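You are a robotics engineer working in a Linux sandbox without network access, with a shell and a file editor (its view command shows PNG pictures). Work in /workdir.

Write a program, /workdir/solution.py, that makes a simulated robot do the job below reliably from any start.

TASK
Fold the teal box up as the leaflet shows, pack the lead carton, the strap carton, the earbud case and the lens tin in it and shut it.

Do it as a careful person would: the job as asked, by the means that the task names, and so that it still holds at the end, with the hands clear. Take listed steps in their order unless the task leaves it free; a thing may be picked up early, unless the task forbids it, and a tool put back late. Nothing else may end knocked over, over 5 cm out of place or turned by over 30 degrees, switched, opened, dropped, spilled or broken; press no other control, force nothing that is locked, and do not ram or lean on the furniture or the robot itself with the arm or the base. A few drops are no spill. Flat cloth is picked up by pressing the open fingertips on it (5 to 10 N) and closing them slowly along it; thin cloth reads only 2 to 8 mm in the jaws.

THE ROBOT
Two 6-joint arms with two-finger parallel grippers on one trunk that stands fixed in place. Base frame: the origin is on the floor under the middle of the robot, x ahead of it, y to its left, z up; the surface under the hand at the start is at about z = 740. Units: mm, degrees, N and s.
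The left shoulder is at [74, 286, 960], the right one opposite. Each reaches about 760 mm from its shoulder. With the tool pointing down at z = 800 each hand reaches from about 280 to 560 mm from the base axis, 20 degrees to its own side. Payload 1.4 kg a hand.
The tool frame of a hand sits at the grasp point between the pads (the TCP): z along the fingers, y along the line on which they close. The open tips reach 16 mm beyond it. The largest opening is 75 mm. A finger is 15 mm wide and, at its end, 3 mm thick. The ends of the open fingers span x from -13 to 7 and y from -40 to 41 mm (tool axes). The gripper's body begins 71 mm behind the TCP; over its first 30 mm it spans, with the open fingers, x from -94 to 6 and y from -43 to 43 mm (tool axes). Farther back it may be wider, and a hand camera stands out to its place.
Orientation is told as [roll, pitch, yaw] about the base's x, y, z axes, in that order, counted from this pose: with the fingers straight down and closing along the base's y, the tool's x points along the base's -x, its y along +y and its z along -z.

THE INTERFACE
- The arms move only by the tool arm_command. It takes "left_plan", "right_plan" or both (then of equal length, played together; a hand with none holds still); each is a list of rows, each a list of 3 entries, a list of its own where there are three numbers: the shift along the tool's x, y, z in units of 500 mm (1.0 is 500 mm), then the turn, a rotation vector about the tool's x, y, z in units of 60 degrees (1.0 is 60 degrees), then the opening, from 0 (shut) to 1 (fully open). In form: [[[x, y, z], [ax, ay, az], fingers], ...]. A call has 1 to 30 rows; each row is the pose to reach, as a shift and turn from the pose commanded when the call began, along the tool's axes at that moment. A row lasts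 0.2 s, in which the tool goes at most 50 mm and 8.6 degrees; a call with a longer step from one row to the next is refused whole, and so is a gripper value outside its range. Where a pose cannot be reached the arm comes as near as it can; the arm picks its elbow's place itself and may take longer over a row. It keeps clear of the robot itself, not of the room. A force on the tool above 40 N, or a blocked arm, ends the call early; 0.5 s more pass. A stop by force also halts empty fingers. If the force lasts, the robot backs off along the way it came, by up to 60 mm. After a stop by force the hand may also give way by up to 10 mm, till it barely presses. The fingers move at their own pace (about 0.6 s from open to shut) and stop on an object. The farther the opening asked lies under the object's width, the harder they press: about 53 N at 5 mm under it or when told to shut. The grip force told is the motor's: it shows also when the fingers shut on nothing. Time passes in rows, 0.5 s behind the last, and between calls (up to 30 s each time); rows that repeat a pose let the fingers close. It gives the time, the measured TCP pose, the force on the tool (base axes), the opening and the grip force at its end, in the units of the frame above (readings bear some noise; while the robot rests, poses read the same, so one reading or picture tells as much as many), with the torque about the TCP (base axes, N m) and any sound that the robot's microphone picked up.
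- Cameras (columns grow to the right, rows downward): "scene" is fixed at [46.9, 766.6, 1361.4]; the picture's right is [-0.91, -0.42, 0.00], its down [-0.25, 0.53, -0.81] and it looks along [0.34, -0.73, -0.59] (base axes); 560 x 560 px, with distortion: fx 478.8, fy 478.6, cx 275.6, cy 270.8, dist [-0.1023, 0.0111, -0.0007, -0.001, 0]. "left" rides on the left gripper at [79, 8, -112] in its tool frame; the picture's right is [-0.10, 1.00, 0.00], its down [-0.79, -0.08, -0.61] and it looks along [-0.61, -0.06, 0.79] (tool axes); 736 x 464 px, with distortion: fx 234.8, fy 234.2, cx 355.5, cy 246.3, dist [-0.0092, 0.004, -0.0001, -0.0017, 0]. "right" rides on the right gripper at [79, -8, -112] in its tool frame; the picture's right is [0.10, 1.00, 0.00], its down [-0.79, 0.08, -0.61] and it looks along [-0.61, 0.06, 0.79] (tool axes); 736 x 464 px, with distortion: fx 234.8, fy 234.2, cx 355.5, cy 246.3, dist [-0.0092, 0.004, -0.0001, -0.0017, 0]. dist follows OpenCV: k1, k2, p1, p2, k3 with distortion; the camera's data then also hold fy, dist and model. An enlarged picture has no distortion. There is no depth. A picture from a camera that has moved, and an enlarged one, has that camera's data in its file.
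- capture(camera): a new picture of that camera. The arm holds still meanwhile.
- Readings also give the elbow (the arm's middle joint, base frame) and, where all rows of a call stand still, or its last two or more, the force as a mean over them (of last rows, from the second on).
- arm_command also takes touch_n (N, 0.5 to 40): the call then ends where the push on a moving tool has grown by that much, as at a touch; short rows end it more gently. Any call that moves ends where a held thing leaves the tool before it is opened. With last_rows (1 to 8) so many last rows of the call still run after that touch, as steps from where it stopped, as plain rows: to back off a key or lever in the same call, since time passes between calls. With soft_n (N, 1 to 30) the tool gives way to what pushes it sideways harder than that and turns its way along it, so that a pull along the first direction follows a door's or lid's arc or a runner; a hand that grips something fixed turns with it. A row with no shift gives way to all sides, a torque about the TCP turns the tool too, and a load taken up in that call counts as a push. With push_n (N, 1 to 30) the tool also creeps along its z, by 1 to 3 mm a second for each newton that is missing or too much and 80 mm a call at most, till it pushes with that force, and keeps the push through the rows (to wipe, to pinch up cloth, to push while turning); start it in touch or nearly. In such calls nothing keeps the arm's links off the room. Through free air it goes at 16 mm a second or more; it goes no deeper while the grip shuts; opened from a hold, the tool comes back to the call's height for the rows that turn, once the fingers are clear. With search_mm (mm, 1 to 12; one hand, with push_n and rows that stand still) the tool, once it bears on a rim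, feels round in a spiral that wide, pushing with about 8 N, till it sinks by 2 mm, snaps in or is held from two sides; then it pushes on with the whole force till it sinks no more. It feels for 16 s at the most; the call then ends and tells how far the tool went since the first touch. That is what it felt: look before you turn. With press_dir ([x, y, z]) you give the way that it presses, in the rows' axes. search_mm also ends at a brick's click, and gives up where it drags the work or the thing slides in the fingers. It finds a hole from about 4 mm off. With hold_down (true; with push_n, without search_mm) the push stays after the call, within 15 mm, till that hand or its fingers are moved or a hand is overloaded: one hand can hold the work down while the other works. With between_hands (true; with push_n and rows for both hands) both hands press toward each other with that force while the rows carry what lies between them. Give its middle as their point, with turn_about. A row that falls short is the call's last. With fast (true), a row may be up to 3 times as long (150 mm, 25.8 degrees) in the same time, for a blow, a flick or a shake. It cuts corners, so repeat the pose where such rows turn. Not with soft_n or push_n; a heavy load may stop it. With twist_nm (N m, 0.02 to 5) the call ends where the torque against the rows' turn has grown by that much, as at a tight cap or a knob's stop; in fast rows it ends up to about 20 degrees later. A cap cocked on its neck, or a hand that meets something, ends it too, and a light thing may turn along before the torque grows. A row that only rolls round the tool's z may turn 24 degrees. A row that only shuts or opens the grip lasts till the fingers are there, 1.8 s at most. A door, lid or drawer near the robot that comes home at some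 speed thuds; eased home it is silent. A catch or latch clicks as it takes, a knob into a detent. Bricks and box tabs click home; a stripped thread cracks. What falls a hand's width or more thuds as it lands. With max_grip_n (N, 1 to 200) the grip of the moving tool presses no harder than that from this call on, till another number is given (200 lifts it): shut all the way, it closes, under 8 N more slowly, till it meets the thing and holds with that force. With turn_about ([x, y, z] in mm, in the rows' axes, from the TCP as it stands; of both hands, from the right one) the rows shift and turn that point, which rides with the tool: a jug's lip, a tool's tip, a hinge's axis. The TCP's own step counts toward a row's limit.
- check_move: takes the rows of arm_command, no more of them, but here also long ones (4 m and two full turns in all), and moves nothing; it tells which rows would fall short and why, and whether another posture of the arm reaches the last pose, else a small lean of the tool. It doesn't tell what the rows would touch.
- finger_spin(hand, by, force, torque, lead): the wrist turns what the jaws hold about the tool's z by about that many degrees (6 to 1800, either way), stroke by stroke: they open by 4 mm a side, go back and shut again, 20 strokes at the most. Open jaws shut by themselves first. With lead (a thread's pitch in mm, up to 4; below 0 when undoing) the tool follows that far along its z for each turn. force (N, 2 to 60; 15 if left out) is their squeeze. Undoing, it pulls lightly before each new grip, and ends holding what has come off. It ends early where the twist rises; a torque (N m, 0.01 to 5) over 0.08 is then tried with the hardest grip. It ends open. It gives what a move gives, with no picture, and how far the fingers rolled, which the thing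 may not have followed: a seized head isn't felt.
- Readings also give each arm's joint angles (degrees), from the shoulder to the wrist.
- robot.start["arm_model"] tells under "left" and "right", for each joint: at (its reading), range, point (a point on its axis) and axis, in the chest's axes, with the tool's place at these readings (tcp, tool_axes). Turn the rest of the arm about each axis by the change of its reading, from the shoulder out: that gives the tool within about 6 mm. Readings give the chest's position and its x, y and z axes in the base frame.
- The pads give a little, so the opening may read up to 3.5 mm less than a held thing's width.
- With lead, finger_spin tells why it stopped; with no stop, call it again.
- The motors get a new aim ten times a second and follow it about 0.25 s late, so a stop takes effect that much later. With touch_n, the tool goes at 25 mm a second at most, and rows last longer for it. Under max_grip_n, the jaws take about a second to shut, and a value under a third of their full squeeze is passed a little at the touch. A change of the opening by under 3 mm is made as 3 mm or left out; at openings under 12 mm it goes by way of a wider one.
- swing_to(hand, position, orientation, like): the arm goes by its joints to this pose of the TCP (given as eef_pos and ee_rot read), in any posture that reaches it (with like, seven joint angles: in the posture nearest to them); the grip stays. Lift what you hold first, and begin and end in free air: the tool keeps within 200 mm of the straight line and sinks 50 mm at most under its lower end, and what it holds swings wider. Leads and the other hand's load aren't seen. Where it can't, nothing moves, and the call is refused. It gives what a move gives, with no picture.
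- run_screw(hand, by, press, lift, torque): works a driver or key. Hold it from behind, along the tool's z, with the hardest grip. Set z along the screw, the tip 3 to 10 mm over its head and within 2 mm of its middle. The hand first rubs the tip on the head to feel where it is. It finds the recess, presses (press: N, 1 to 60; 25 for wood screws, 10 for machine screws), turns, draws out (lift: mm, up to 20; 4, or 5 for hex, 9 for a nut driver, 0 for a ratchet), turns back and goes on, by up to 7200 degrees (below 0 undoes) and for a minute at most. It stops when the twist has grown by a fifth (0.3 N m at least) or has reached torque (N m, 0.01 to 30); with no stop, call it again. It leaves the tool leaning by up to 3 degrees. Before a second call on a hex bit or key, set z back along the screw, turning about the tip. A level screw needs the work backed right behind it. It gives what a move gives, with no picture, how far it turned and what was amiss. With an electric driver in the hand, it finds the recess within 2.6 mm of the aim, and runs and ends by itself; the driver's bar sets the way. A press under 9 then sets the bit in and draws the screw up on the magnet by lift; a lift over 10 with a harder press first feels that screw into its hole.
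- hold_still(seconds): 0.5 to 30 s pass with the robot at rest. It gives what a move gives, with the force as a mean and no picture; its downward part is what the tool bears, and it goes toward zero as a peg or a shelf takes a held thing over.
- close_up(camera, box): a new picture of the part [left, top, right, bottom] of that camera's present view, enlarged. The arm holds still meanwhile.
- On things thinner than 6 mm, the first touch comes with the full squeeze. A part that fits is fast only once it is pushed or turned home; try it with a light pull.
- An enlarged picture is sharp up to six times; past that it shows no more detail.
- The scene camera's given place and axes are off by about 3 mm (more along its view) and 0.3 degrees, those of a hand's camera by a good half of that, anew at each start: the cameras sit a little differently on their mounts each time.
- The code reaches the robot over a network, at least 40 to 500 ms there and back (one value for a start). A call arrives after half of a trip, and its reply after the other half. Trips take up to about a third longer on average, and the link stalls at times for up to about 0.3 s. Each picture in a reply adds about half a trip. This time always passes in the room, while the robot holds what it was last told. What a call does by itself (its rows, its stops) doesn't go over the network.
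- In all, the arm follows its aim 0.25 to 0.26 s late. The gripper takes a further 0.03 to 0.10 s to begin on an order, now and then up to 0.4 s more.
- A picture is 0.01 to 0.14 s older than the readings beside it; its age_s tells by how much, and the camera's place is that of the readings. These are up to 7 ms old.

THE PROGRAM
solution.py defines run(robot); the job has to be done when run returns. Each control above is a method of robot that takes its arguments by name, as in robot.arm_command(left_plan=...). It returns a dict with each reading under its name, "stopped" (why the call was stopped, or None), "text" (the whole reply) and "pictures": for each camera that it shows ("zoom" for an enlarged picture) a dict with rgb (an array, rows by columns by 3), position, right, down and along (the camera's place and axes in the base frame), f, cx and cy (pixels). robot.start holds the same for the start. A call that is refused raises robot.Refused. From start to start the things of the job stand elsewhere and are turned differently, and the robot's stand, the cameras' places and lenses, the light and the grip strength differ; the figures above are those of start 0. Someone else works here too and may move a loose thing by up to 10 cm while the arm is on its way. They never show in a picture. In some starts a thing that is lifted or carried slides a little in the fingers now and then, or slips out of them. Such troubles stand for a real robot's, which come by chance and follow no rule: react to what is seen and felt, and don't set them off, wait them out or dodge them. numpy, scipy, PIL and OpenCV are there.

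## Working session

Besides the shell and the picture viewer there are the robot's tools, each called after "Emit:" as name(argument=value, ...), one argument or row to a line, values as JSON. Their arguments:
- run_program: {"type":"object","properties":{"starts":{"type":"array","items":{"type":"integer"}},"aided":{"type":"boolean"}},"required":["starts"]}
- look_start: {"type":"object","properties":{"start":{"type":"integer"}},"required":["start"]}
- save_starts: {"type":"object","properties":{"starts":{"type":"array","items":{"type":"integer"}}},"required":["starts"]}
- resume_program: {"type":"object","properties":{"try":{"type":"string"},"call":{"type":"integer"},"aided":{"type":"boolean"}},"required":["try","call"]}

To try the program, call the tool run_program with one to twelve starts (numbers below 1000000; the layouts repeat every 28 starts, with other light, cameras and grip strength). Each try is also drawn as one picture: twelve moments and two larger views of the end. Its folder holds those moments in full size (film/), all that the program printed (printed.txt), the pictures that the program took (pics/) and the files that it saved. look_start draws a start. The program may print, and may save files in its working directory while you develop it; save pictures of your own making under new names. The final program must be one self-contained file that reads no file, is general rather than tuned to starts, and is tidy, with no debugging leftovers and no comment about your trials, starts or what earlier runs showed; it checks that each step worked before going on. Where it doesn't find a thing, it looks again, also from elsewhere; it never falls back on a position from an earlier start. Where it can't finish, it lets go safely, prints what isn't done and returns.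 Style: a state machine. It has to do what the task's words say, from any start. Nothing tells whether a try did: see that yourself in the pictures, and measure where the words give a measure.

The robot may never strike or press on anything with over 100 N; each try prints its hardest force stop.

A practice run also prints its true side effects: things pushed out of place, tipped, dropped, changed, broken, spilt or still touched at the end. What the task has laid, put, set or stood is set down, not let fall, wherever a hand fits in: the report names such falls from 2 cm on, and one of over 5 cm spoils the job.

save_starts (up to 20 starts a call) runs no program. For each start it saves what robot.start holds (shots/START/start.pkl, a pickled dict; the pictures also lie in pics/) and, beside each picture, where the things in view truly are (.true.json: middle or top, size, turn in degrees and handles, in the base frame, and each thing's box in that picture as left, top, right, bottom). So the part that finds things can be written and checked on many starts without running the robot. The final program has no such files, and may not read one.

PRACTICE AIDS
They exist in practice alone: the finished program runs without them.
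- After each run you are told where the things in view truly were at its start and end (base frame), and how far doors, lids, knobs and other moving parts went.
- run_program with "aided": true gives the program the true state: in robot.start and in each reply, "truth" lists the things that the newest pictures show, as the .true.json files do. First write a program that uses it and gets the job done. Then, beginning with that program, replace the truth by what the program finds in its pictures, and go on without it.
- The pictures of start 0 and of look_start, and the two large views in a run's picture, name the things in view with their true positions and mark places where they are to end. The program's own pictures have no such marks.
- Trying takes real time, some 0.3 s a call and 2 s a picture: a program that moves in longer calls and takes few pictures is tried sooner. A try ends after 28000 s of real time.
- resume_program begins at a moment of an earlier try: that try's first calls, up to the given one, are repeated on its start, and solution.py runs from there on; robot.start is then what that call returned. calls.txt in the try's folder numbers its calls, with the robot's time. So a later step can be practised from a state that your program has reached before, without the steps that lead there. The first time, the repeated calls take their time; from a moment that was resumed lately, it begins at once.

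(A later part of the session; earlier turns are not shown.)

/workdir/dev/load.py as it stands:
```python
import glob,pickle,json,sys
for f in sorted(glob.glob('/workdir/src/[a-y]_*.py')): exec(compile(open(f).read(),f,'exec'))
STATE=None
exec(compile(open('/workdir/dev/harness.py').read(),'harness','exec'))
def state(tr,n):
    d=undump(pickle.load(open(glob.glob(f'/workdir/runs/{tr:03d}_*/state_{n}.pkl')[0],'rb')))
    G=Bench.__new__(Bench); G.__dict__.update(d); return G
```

```bash
cd /workdir && cat dev/e50.py dev/e53.py dev/e54.py; ls dev | head -120; ls tmp/src_old
```

```text
def on_wall(bench,gap=0.,back=0.,lean=15,u=-20):
    R=leaning(bench.near,lean); return At(vec(u,-73.4,26)-R[:,2]*back,R,gap,ZERO)
def take_wall(G,arm,lean=15,u=-20):
    G.travel(arm,on_wall(G,40.,70,lean,u)); G.look(arm); G.move(arm,on_wall(G,40.,45,lean,u),on_wall(G,40.,0,lean,u)); G.arms.settle(arm); G.move(arm,*[At(gap=0.)]*4); G.box_touched=True; G.show(arm)
def behind_lid(G,b,l,d,e,F=0.,off=0.,lean=0):
    fr=panel_frames(WORLD,{**G.angles,'back':b,'lid':l})['lid']; n=fr.R[:,2]
    return At(fr(vec(0,129.7+d,0))-n*(3+off),turn(U,e-90)@leaning(G.near,lean),0.,n*F)
def present(G,arm,x,y,yaw,lean=15):
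    G.carry(arm,on_wall(G,lean=lean,u=0),Frame.on_table(x,y,yaw)); G.move(arm,At(push=-W*10))
def run(robot):
    G=Dev(robot); R=G.right; L=G.left; G.angles.update(back=32,lid=10,flap=54)
    Rs=turn(U,90-28)@leaning(G.near,15)
    def on_flap(th,ph,F=0.,off=0.,r=28):
        fr=panel_frames(WORLD,{**G.angles,'back':89,'lid':th,'flap':ph})['flap']; n=fr.R[:,2]
        return At(fr(vec(0,272.6+r,0))-n*(off+2),Rs,0.,V*F)
    def bl(*x,down=0,**k):
        a=behind_lid(G,*x,lean=30,**k); return a._replace(push=a.push-W*down)
    a=bl(32,10,66,22,off=16); out=a._replace(tip=a.tip-a.R[:,2]*110)
    G.travel(L,out._replace(tip=out.tip+V*50),210); G.move(L,out); G.look(L,{'back':(20,60)}); b0=G.angles['back']; G.move(L,bl(b0,10,66,22,off=16))
    G.travel(R,At(vec(0,-135,90),Rs,0.)); G.look(R); G.move(R,At(vec(0,-100,44))); G.arms.settle(R); G.move(R,At(vec(0,-81,44)),speed=4); G.peek('stop',R); G.mark()
    for w in ([(b0,10,66,22,0),(60,14,60,25,1.5),(75,18,55,28,2.5),(90,25,50,30,3)],[(90,45,48,45,3),(90,60,55,52,2.5)],[(90,63,80,55,1.5),(90,65,105,55,1.2)]):
        G.arms.move(G.box,{L:[bl(*x,down=x[4]*.4*sin(x[0]+x[1])) for x in w],R:[At(push=V*x[4]*sin(x[0]+x[1])) for x in w]},speed=6); G.show(L); G.peek(str(w[-1]),R)
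    G.move(R,At(vec(0,-125,50),push=ZERO),At(vec(0,-135,100))); G.box_touched=True; G.angles.update(back=88,lid=65); G.zoom(p=(0,0,50),size=300); G.mark()
    for k in range(2):
        G.look(R,{'lid':(45,80),'flap':(40,70)}); t0=G.angles['lid']
    G.mark()
def on_wall(bench,gap=0.,back=0.,lean=15,u=-20):
    R=leaning(bench.near,lean); return At(vec(u,-73.4,26)-R[:,2]*back,R,gap,ZERO)
def take_wall(G,arm,lean=15,u=-20):
    G.travel(arm,on_wall(G,40.,70,lean,u)); G.look(arm); G.move(arm,on_wall(G,40.,45,lean,u),on_wall(G,40.,0,lean,u)); G.arms.settle(arm); G.move(arm,*[At(gap=0.)]*4); G.box_touched=True; G.show(arm)
def behind_lid(G,b,l,d,e,F=0.,off=0.,lean=0):
    fr=panel_frames(WORLD,{**G.angles,'back':b,'lid':l})['lid']; n=fr.R[:,2]
    return At(fr(vec(0,129.7+d,0))-n*(3+off),turn(U,e-90)@leaning(G.near,lean),0.,n*F)
def present(G,arm,x,y,yaw,lean=15):
    G.carry(arm,on_wall(G,lean=lean,u=0),Frame.on_table(x,y,yaw)); G.move(arm,At(push=-W*10))
def run(robot):
    G=Dev(robot); R=G.right; L=G.left; b0=G.angles['back']
    Rs=turn(U,90-28)@leaning(G.near,15)
    def on_flap(th,ph,F=0.,off=0.,r=33):
        fr=panel_frames(WORLD,{**G.angles,'back':88,'lid':th,'flap':ph})['flap']; n=fr.R[:,2]
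        return At(fr(vec(0,272.6+r,0))-n*(off+2),Rs,0.,V*F)
    def saddle(th,N,F=0.,off=0.,d=50,gap=72.):
        fr=panel_frames(WORLD,{**G.angles,'back':90,'lid':th})['lid']; n=fr.R[:,2]
        top=fr(vec(0,129.7+d,0)); e=np.degrees(np.arcsin((79+off-top[1])/gap))
        a=finger(top,turn(U,e-90)@leaning(G.near,30),-V,gap,n*N-V*F)
        return a._replace(lever=a.lever*(N-F)/max(N+F,1e-6))
    def bl(*x,down=0,**k):
        a=behind_lid(G,*x,lean=30,**k); return a._replace(push=a.push-W*down)
    w=[(b0,10,66,22,0),(60,14,60,25,1.5),(75,18,55,28,2.5),(90,25,52,32,2.5)]
    G.arms.move(G.box,{L:[bl(*x,down=x[4]*.2) for x in w],R:[At(push=V*x[4]*sin(x[0]+x[1])) for x in w]},speed=6); G.show(L)
    a=saddle(25,2.5,0,16); top=a.tip+unit(a.lever)*36
    G.move(L,*[finger(top,a.R,-V,g,a.push) for g in (18,36,54,72)],speed=5); G.show(L); G.peek('open',R)
    w=[(40,2.5,0,12),(52,2.2,0,7),(63,1.8,0.5,2)]
    G.arms.move(G.box,{L:[saddle(*x) for x in w],R:[At(push=V*x[1]*cos(x[0])) for x in w]},speed=4); G.show(L); G.peek('saddle',R)
    G.move(R,At(vec(0,-125,50),push=ZERO),At(vec(0,-135,100))); G.box_touched=True; G.angles.update(back=88,lid=65); G.zoom(p=(0,0,50),size=300)
    G.look(R,{'lid':(45,80),'flap':(40,70)}); G.mark()
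    t0=63; p0=G.angles['flap']
    G.move(R,on_flap(G.angles['lid'],p0,off=10)); G.arms.settle(R); G.peek('facing',R)
    for w in ([(t0,p0,0),(t0+1,72,1.5)],[(t0+2,88,3)],[(67,104,4.5)],[(73,104,4.5)],[(78,102,4.5)]):
        G.arms.move(G.box,{L:[saddle(t,1.6+.2*(t-68)*(t>68),.5+F*.8) for t,p,F in w],R:[on_flap(t,p,F) for t,p,F in w]},speed=3); G.show(L); G.show(R); G.peek(str(np.round(w[-1])),R); G.mark()
    G.zoom(p=(0,-40,50),size=240)
SHOWN=('back','lid','flap')
def on_wall(bench,gap=0.,back=0.,lean=15,u=-20):
    R=leaning(bench.near,lean); return At(vec(u,-73.4,26)-R[:,2]*back,R,gap,ZERO)
def take_wall(G,arm,lean=15,u=-20):
    G.travel(arm,on_wall(G,40.,70,lean,u)); G.look(arm); G.move(arm,on_wall(G,40.,45,lean,u),on_wall(G,40.,0,lean,u)); G.arms.settle(arm); G.move(arm,*[At(gap=0.)]*4); G.box_touched=True; G.show(arm)
def behind_lid(G,b,l,d,e,F=0.,off=0.,lean=0):
    fr=panel_frames(WORLD,{**G.angles,'back':b,'lid':l})['lid']; n=fr.R[:,2]
    return At(fr(vec(0,129.7+d,0))-n*(3+off),turn(U,e-90)@leaning(G.near,lean),0.,n*F)
def present(G,arm,x,y,yaw,lean=15):
    G.carry(arm,on_wall(G,lean=lean,u=0),Frame.on_table(x,y,yaw)); G.move(arm,At(push=-W*10))
def run(robot):
    G=Dev(robot); R=G.right; L=G.left; b0=G.angles['back']
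    Rs=turn(U,90-28)@leaning(G.near,15)
    def on_flap(th,ph,F=0.,off=0.,r=33):
        fr=panel_frames(WORLD,{**G.angles,'back':88,'lid':th,'flap':ph})['flap']; n=fr.R[:,2]
        return At(fr(vec(0,272.6+r,0))-n*(off+2),Rs,0.,V*F)
    def saddle(th,N,F=0.,off=0.,d=50,gap=72.):
        fr=panel_frames(WORLD,{**G.angles,'back':90,'lid':th})['lid']; n=fr.R[:,2]
        top=fr(vec(0,129.7+d,0)); e=np.degrees(np.arcsin((79+off-top[1])/gap))
        a=finger(top,turn(U,e-90)@leaning(G.near,30),-V,gap,n*N-V*F)
        return a._replace(lever=a.lever*(N-F)/max(N+F,1e-6))
    def bl(*x,down=0,**k):
        a=behind_lid(G,*x,lean=30,**k); return a._replace(push=a.push-W*down)
    told=63
    for k in range(3):
        t0=G.angles['lid']
        if abs(t0-65)<3: break
        told+=(65-t0)*.9; G.move(L,saddle(told,1.8,.5,2),speed=3); G.angles['lid']=65; G.box_touched=True; G.look(R,{'lid':(50,80),'flap':(40,70)})
    G.mark(); p0=G.angles['flap']; t0=G.angles['lid']; r=28
    G.move(R,on_flap(t0,p0,off=10,r=r)); G.arms.settle(R); G.peek('facing',R)
    for w in ([(t0,p0,0),(t0+.5,72,1.5)],[(t0+1,88,3)],[(68,104,4.5)],[(73,104,4.5)],[(78,102,4.5)]):
        G.arms.move(G.box,{L:[saddle(t+told-t0,1.8+.3*(t-68)*(t>68),.5+F*.7,2) for t,p,F in w],R:[on_flap(t,p,F,r=r) for t,p,F in w]},speed=3); G.show(L); G.show(R); G.peek(str(np.round(w[-1])),R); G.mark()
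    G.zoom(p=(0,-40,50),size=240)
    G.arms.move(G.box,{L:[saddle(85+told-t0,8,1,2)],R:[At(G.tip(R)+vec(0,-30,25),push=ZERO)]},speed=6); G.peek('right off',R); G.mark()
    G.move(L,saddle(90+told-t0,14,1,2),speed=4); G.peek(f'{G.arms.clicks}',R)
    G.mark(); G.arms.call('hold_still',seconds=6)
    G.move(L,At(push=ZERO),At(G.tip(L)+vec(0,40,50))); G.rise(L,200); G.arms.call('hold_still',seconds=2); G.peek('free',R); G.arms.call('hold_still',seconds=20); G.zoom(p=(0,0,50),size=300)
SHOWN=('back','lid','flap')
dry.py
e1.py
e10.py
e11.py
e12.py
e13.py
e14.py
e15.py
e16.py
e17.py
e18.py
e19.py
e2.py
e20.py
e21.py
e22.py
e23.py
e24.py
e25.py
e26.py
e27.py
e28.py
e29.py
e3.py
e30.py
e31.py
e32.py
e33.py
e34.py
e35.py
e36.py
e37.py
e38.py
e39.py
e4.py
e40.py
e41.py
e42.py
e43.py
e44.py
e45.py
e46.py
e47.py
e48.py
e49.py
e5.py
e50.py
e51.py
e52.py
e53.py
e54.py
e6.py
e7.py
e8.py
e9.py
fit0.py
harness.py
lib0.py
lib1.py
lid0.py
load.py
mk.py
model0.py
out.py
p1.py
p2.py
p3.py
p4.py
rect.py
sheet.py
sum.py
t1.py
t10.py
t11.py
t12.py
t13.py
t14.py
t15.py
t16.py
t17.py
t18.py
t19.py
t2.py
t20.py
t21.py
t22.py
t23.py
t24.py
t25.py
t3.py
t30.py
t31.py
t32.py
t33.py
t34.py
t35.py
t36.py
t37.py
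t38.py
t4.py
t5.py
t6.py
t7.py
t8.py
t9.py
top.py
tops.py
a_geom.py
b_arms.py
c_sight.py
d_bench.py
e_folds.py
f_things.py
```

```bash
cd /workdir && cat dev/t38.py dev/t37.py | head -120; cat dev/e47.py dev/e46.py | head -80; python3 dev/t31.py
```

```text
__name__='x'; exec(open('/workdir/dev/t31.py').read())
ims=[]
for s in range(28):
    st=pickle.load(open(f'/workdir/shots/{s}/start.pkl','rb')); T=truth(s); b=T['teal box']; F=Frame.on_table(*b['centre'][:2],b['yaw'])
    P=Picture(st['pictures']['scene']); view=P.from_above(Frame.on_table(500,50,0),(400,550))
    m=view(P.tints()['wood']|(P.teal>.25)); pts=F(np.concatenate(card_outlines(dict.fromkeys(HINGES,0.))))
    rows=m[300:1000]; share=rows.mean(0); edge=100+np.argmax(share>.35)
    lf=T.get('leaflet',{}); side=F(vec((-148.5,25,0),(148.5,25,0)))[:,0].min()
    print(s,'edge',edge,'box',F.t[:2].astype(int),round(b['yaw']),'minx',int(pts[:,0].min()),'side',int(side-edge),'maxx',int(pts[:,0].max()),'leaflet',lf.get('centre'),lf.get('yaw'),lf.get('size'))
    x,y=np.meshgrid(np.arange(100,900,4),np.arange(-500,600,4)); px=np.float32(P.project(np.stack([x,y,0*x+740],-1)))
    im=cv2.remap(P.rgb[...,::-1].copy(),px,None,1); mm=m[::4,::4]; im=np.where(mm[...,None],im//2+np.uint8([0,70,0]),np.clip(im*1.5,0,255).astype(np.uint8))
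    im=np.ascontiguousarray(im.transpose(1,0,2)[::-1,::-1]); im=cv2.resize(im,None,fx=.8,fy=.8); cv2.putText(im,str(s),(4,16),0,.55,(0,255,255),1); ims.append(im)
cv2.imwrite('tmp/a.png',np.vstack([np.hstack(ims[k:k+7]) for k in range(0,28,7)]))
__name__='x'; exec(open('/workdir/dev/t31.py').read())
import time
for s in range(28):
    st=pickle.load(open(f'/workdir/shots/{s}/start.pkl','rb')); b=truth(s)['teal box']; t0=time.time()
    P=Picture(st['pictures']['scene']); p,m=find_box(P,dict.fromkeys(HINGES,0.))
    print(s,f'{m:.2f}',(p.t-b['centre'])[:2].round(),round(wrap(p.yaw-b['yaw'])),f'{time.time()-t0:.1f}',end=' | ')
def on_wall(bench,gap=0.,back=0.,lean=15,u=-20):
    R=leaning(bench.near,lean); return At(vec(u,-73.4,26)-R[:,2]*back,R,gap,ZERO)
def take_wall(G,arm,lean=15,u=-20):
    G.travel(arm,on_wall(G,40.,70,lean,u)); G.look(arm); G.move(arm,on_wall(G,40.,45,lean,u),on_wall(G,40.,0,lean,u)); G.arms.settle(arm); G.move(arm,*[At(gap=0.)]*4); G.box_touched=True; G.show(arm)
def behind_lid(G,b,l,d,e,F=0.,off=0.,lean=0):
    fr=panel_frames(WORLD,{**G.angles,'back':b,'lid':l})['lid']; n=fr.R[:,2]
    return At(fr(vec(0,129.7+d,0))-n*(3+off),turn(U,e-90)@leaning(G.near,lean),0.,n*F)
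def present(G,arm,x,y,yaw,lean=15):
    G.carry(arm,on_wall(G,lean=lean,u=0),Frame.on_table(x,y,yaw)); G.move(arm,At(push=-W*10))
def heard(G): return G.spy.last.get('heard') or ''
def run(robot):
    G=Dev(robot); R=G.right; L=G.left; G.angles.update(back=36,lid=10,flap=54)
    Rs=turn(U,90-28)@leaning(G.near,15)
    def on_flap(th,ph,F=0.,off=0.,r=29):
        fr=panel_frames(WORLD,{**G.angles,'back':90,'lid':th,'flap':ph})['flap']; n=fr.R[:,2]
        return At(fr(vec(0,272.6+r,0))-n*(off+2),Rs,0.,V*F)
    bl=lambda *x,**k: behind_lid(G,*x,lean=30,**k)
    a=bl(36,10,62,22,off=16); out=a._replace(tip=a.tip-a.R[:,2]*110)
    G.travel(L,out._replace(tip=out.tip+V*50),210); G.move(L,out); G.look(L,{'back':(25,60)}); b0=G.angles['back']; G.move(L,bl(b0,10,62,22,off=16))
    G.move(R,At(push=ZERO),At(gap=36.),At()); G.move(R,At(vec(0,-73,85)))
    G.move(R,At(vec(0,-135,90),Rs,0.)); G.look(R); G.move(R,At(vec(0,-100,44))); G.arms.settle(R); G.move(R,At(vec(0,-81,44)),speed=4); G.peek('stop',R); G.mark()
    for w in ([(b0,10,62,22,0),(60,16,56,25,1.5),(75,22,52,28,2.5),(90,28,48,30,4)],[(90,45,52,45,3.5),(90,62,58,55,3)]):
        G.arms.move(G.box,{L:[bl(*x) for x in w],R:[At(push=V*x[4]*sin(x[0]+x[1])) for x in w]},speed=6); G.show(L); G.peek(str(w[-1]),R)
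    G.arms.move(G.box,{L:[At(push=-W*3)],R:[At(push=ZERO)]}); G.move(R,At(vec(0,-125,50)),At(vec(0,-135,100))); G.box_touched=True; G.angles.update(back=89,lid=62); G.mark()
    for k in range(2):
        G.look(R,{'lid':(45,80),'flap':(40,70)}); t0=G.angles['lid']
        if abs(t0-65)<3: break
        G.move(L,At(G.tip(L)+W*(t0-65)*1.0),speed=4); G.angles['lid']=65
    G.zoom(p=(0,0,50),size=300); G.mark()
    p0=G.angles['flap']; l0=G.tip(L)
    G.move(R,on_flap(t0,p0,off=14)); G.arms.settle(R); G.peek('facing',R)
    for w in ([(t0,p0,0),(t0+1,72,2)],[(t0+2,88,3.5),(max(t0+3,68),104,5)],[(72,104,5),(78,100,5)]):
        G.arms.move(G.box,{L:[At(l0-W*(t-t0)*.9,push=-W*3-V*F*.8) for t,p,F in w],R:[on_flap(t,p,F) for t,p,F in w]},speed=3); G.show(L); G.show(R); G.peek(str(np.round(w[-1])),R); G.mark()
    G.arms.move(G.box,{L:[At(push=-W*6)],R:[At(G.tip(R)+vec(0,-40,15),push=ZERO)]},speed=6); G.peek('right off',R)
    for f in (12,18):
        G.move(L,At(vec(0,l0[1],58),push=-W*f),speed=4); G.peek(f'{f} {heard(G)}',R)
    G.mark(); G.arms.call('hold_still',seconds=3)
    G.rise(L,200); G.arms.call('hold_still',seconds=2); G.peek('free',R); G.arms.call('hold_still',seconds=20); G.zoom(p=(0,0,50),size=300)
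def on_wall(bench,gap=0.,back=0.,lean=15,u=-20):
    R=leaning(bench.near,lean); return At(vec(u,-73.4,26)-R[:,2]*back,R,gap,ZERO)
def take_wall(G,arm,lean=15,u=-20):
    G.travel(arm,on_wall(G,40.,70,lean,u)); G.look(arm); G.move(arm,on_wall(G,40.,45,lean,u),on_wall(G,40.,0,lean,u)); G.arms.settle(arm); G.move(arm,*[At(gap=0.)]*4); G.box_touched=True; G.show(arm)
def behind_lid(G,b,l,d,e,F=0.,off=0.,lean=0):
    fr=panel_frames(WORLD,{**G.angles,'back':b,'lid':l})['lid']; n=fr.R[:,2]
    return At(fr(vec(0,129.7+d,0))-n*(3+off),turn(U,e-90)@leaning(G.near,lean),0.,n*F)
def present(G,arm,x,y,yaw,lean=15):
    G.carry(arm,on_wall(G,lean=lean,u=0),Frame.on_table(x,y,yaw)); G.move(arm,At(push=-W*10))
def heard(G): return G.spy.last.get('heard') or ''
def run(robot):
    G=Dev(robot); R=G.right; L=G.left
    l0=G.tip(L)
    for g in (15.,75.,15.,75.):
        G.move(R,*[At(gap=g)]*3); G.peek(f'gap {g}',L)
    G.show(L); G.show(R); G.mark()
    G.move(L,At(vec(0,l0[1],62),push=-W*12-V*4),speed=4)
    for g in (15.,75.):
        G.move(R,*[At(gap=g)]*3); G.peek(f'gap {g}',L)
    G.arms.move(G.box,{L:[At(push=-W*8)],R:[At(G.tip(R)+vec(0,-40,5),push=ZERO)]},speed=6); G.peek('right off',R)
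    for f in (12,18):
        G.move(L,At(vec(0,l0[1],58),push=-W*f),speed=4); G.peek(f'{f} {heard(G)}',R)
    G.mark(); G.arms.call('hold_still',seconds=3)
    G.rise(L,200); G.arms.call('hold_still',seconds=2); G.peek('free',R); G.arms.call('hold_still',seconds=20); G.zoom(p=(0,0,50),size=300)
0
1
2 lead(640,-77)r621
3 lens(660,-38)r655
4 lens(615,-84)r596
5 lens(583,-99)r560
6 lens(621,-219)r567
7
8 lead(560,-9)r579
9 earb(673,-199)r621
10 earb(596,-134)r561
11 lead(659,-133)r622
12
13 lens(569,-43)r570
14 stra(648,-208)r595 earb(765,-116)r729
15 earb(631,-14)r639
16 stra(587,56)r636
17 lens(650,-168)r605
18
19 stra(631,-160)r588 earb(598,-39)r598
20
21
22
23 earb(680,-118)r646
24
25 stra(730,-163)r684 lens(680,-246)r622
26
27
```

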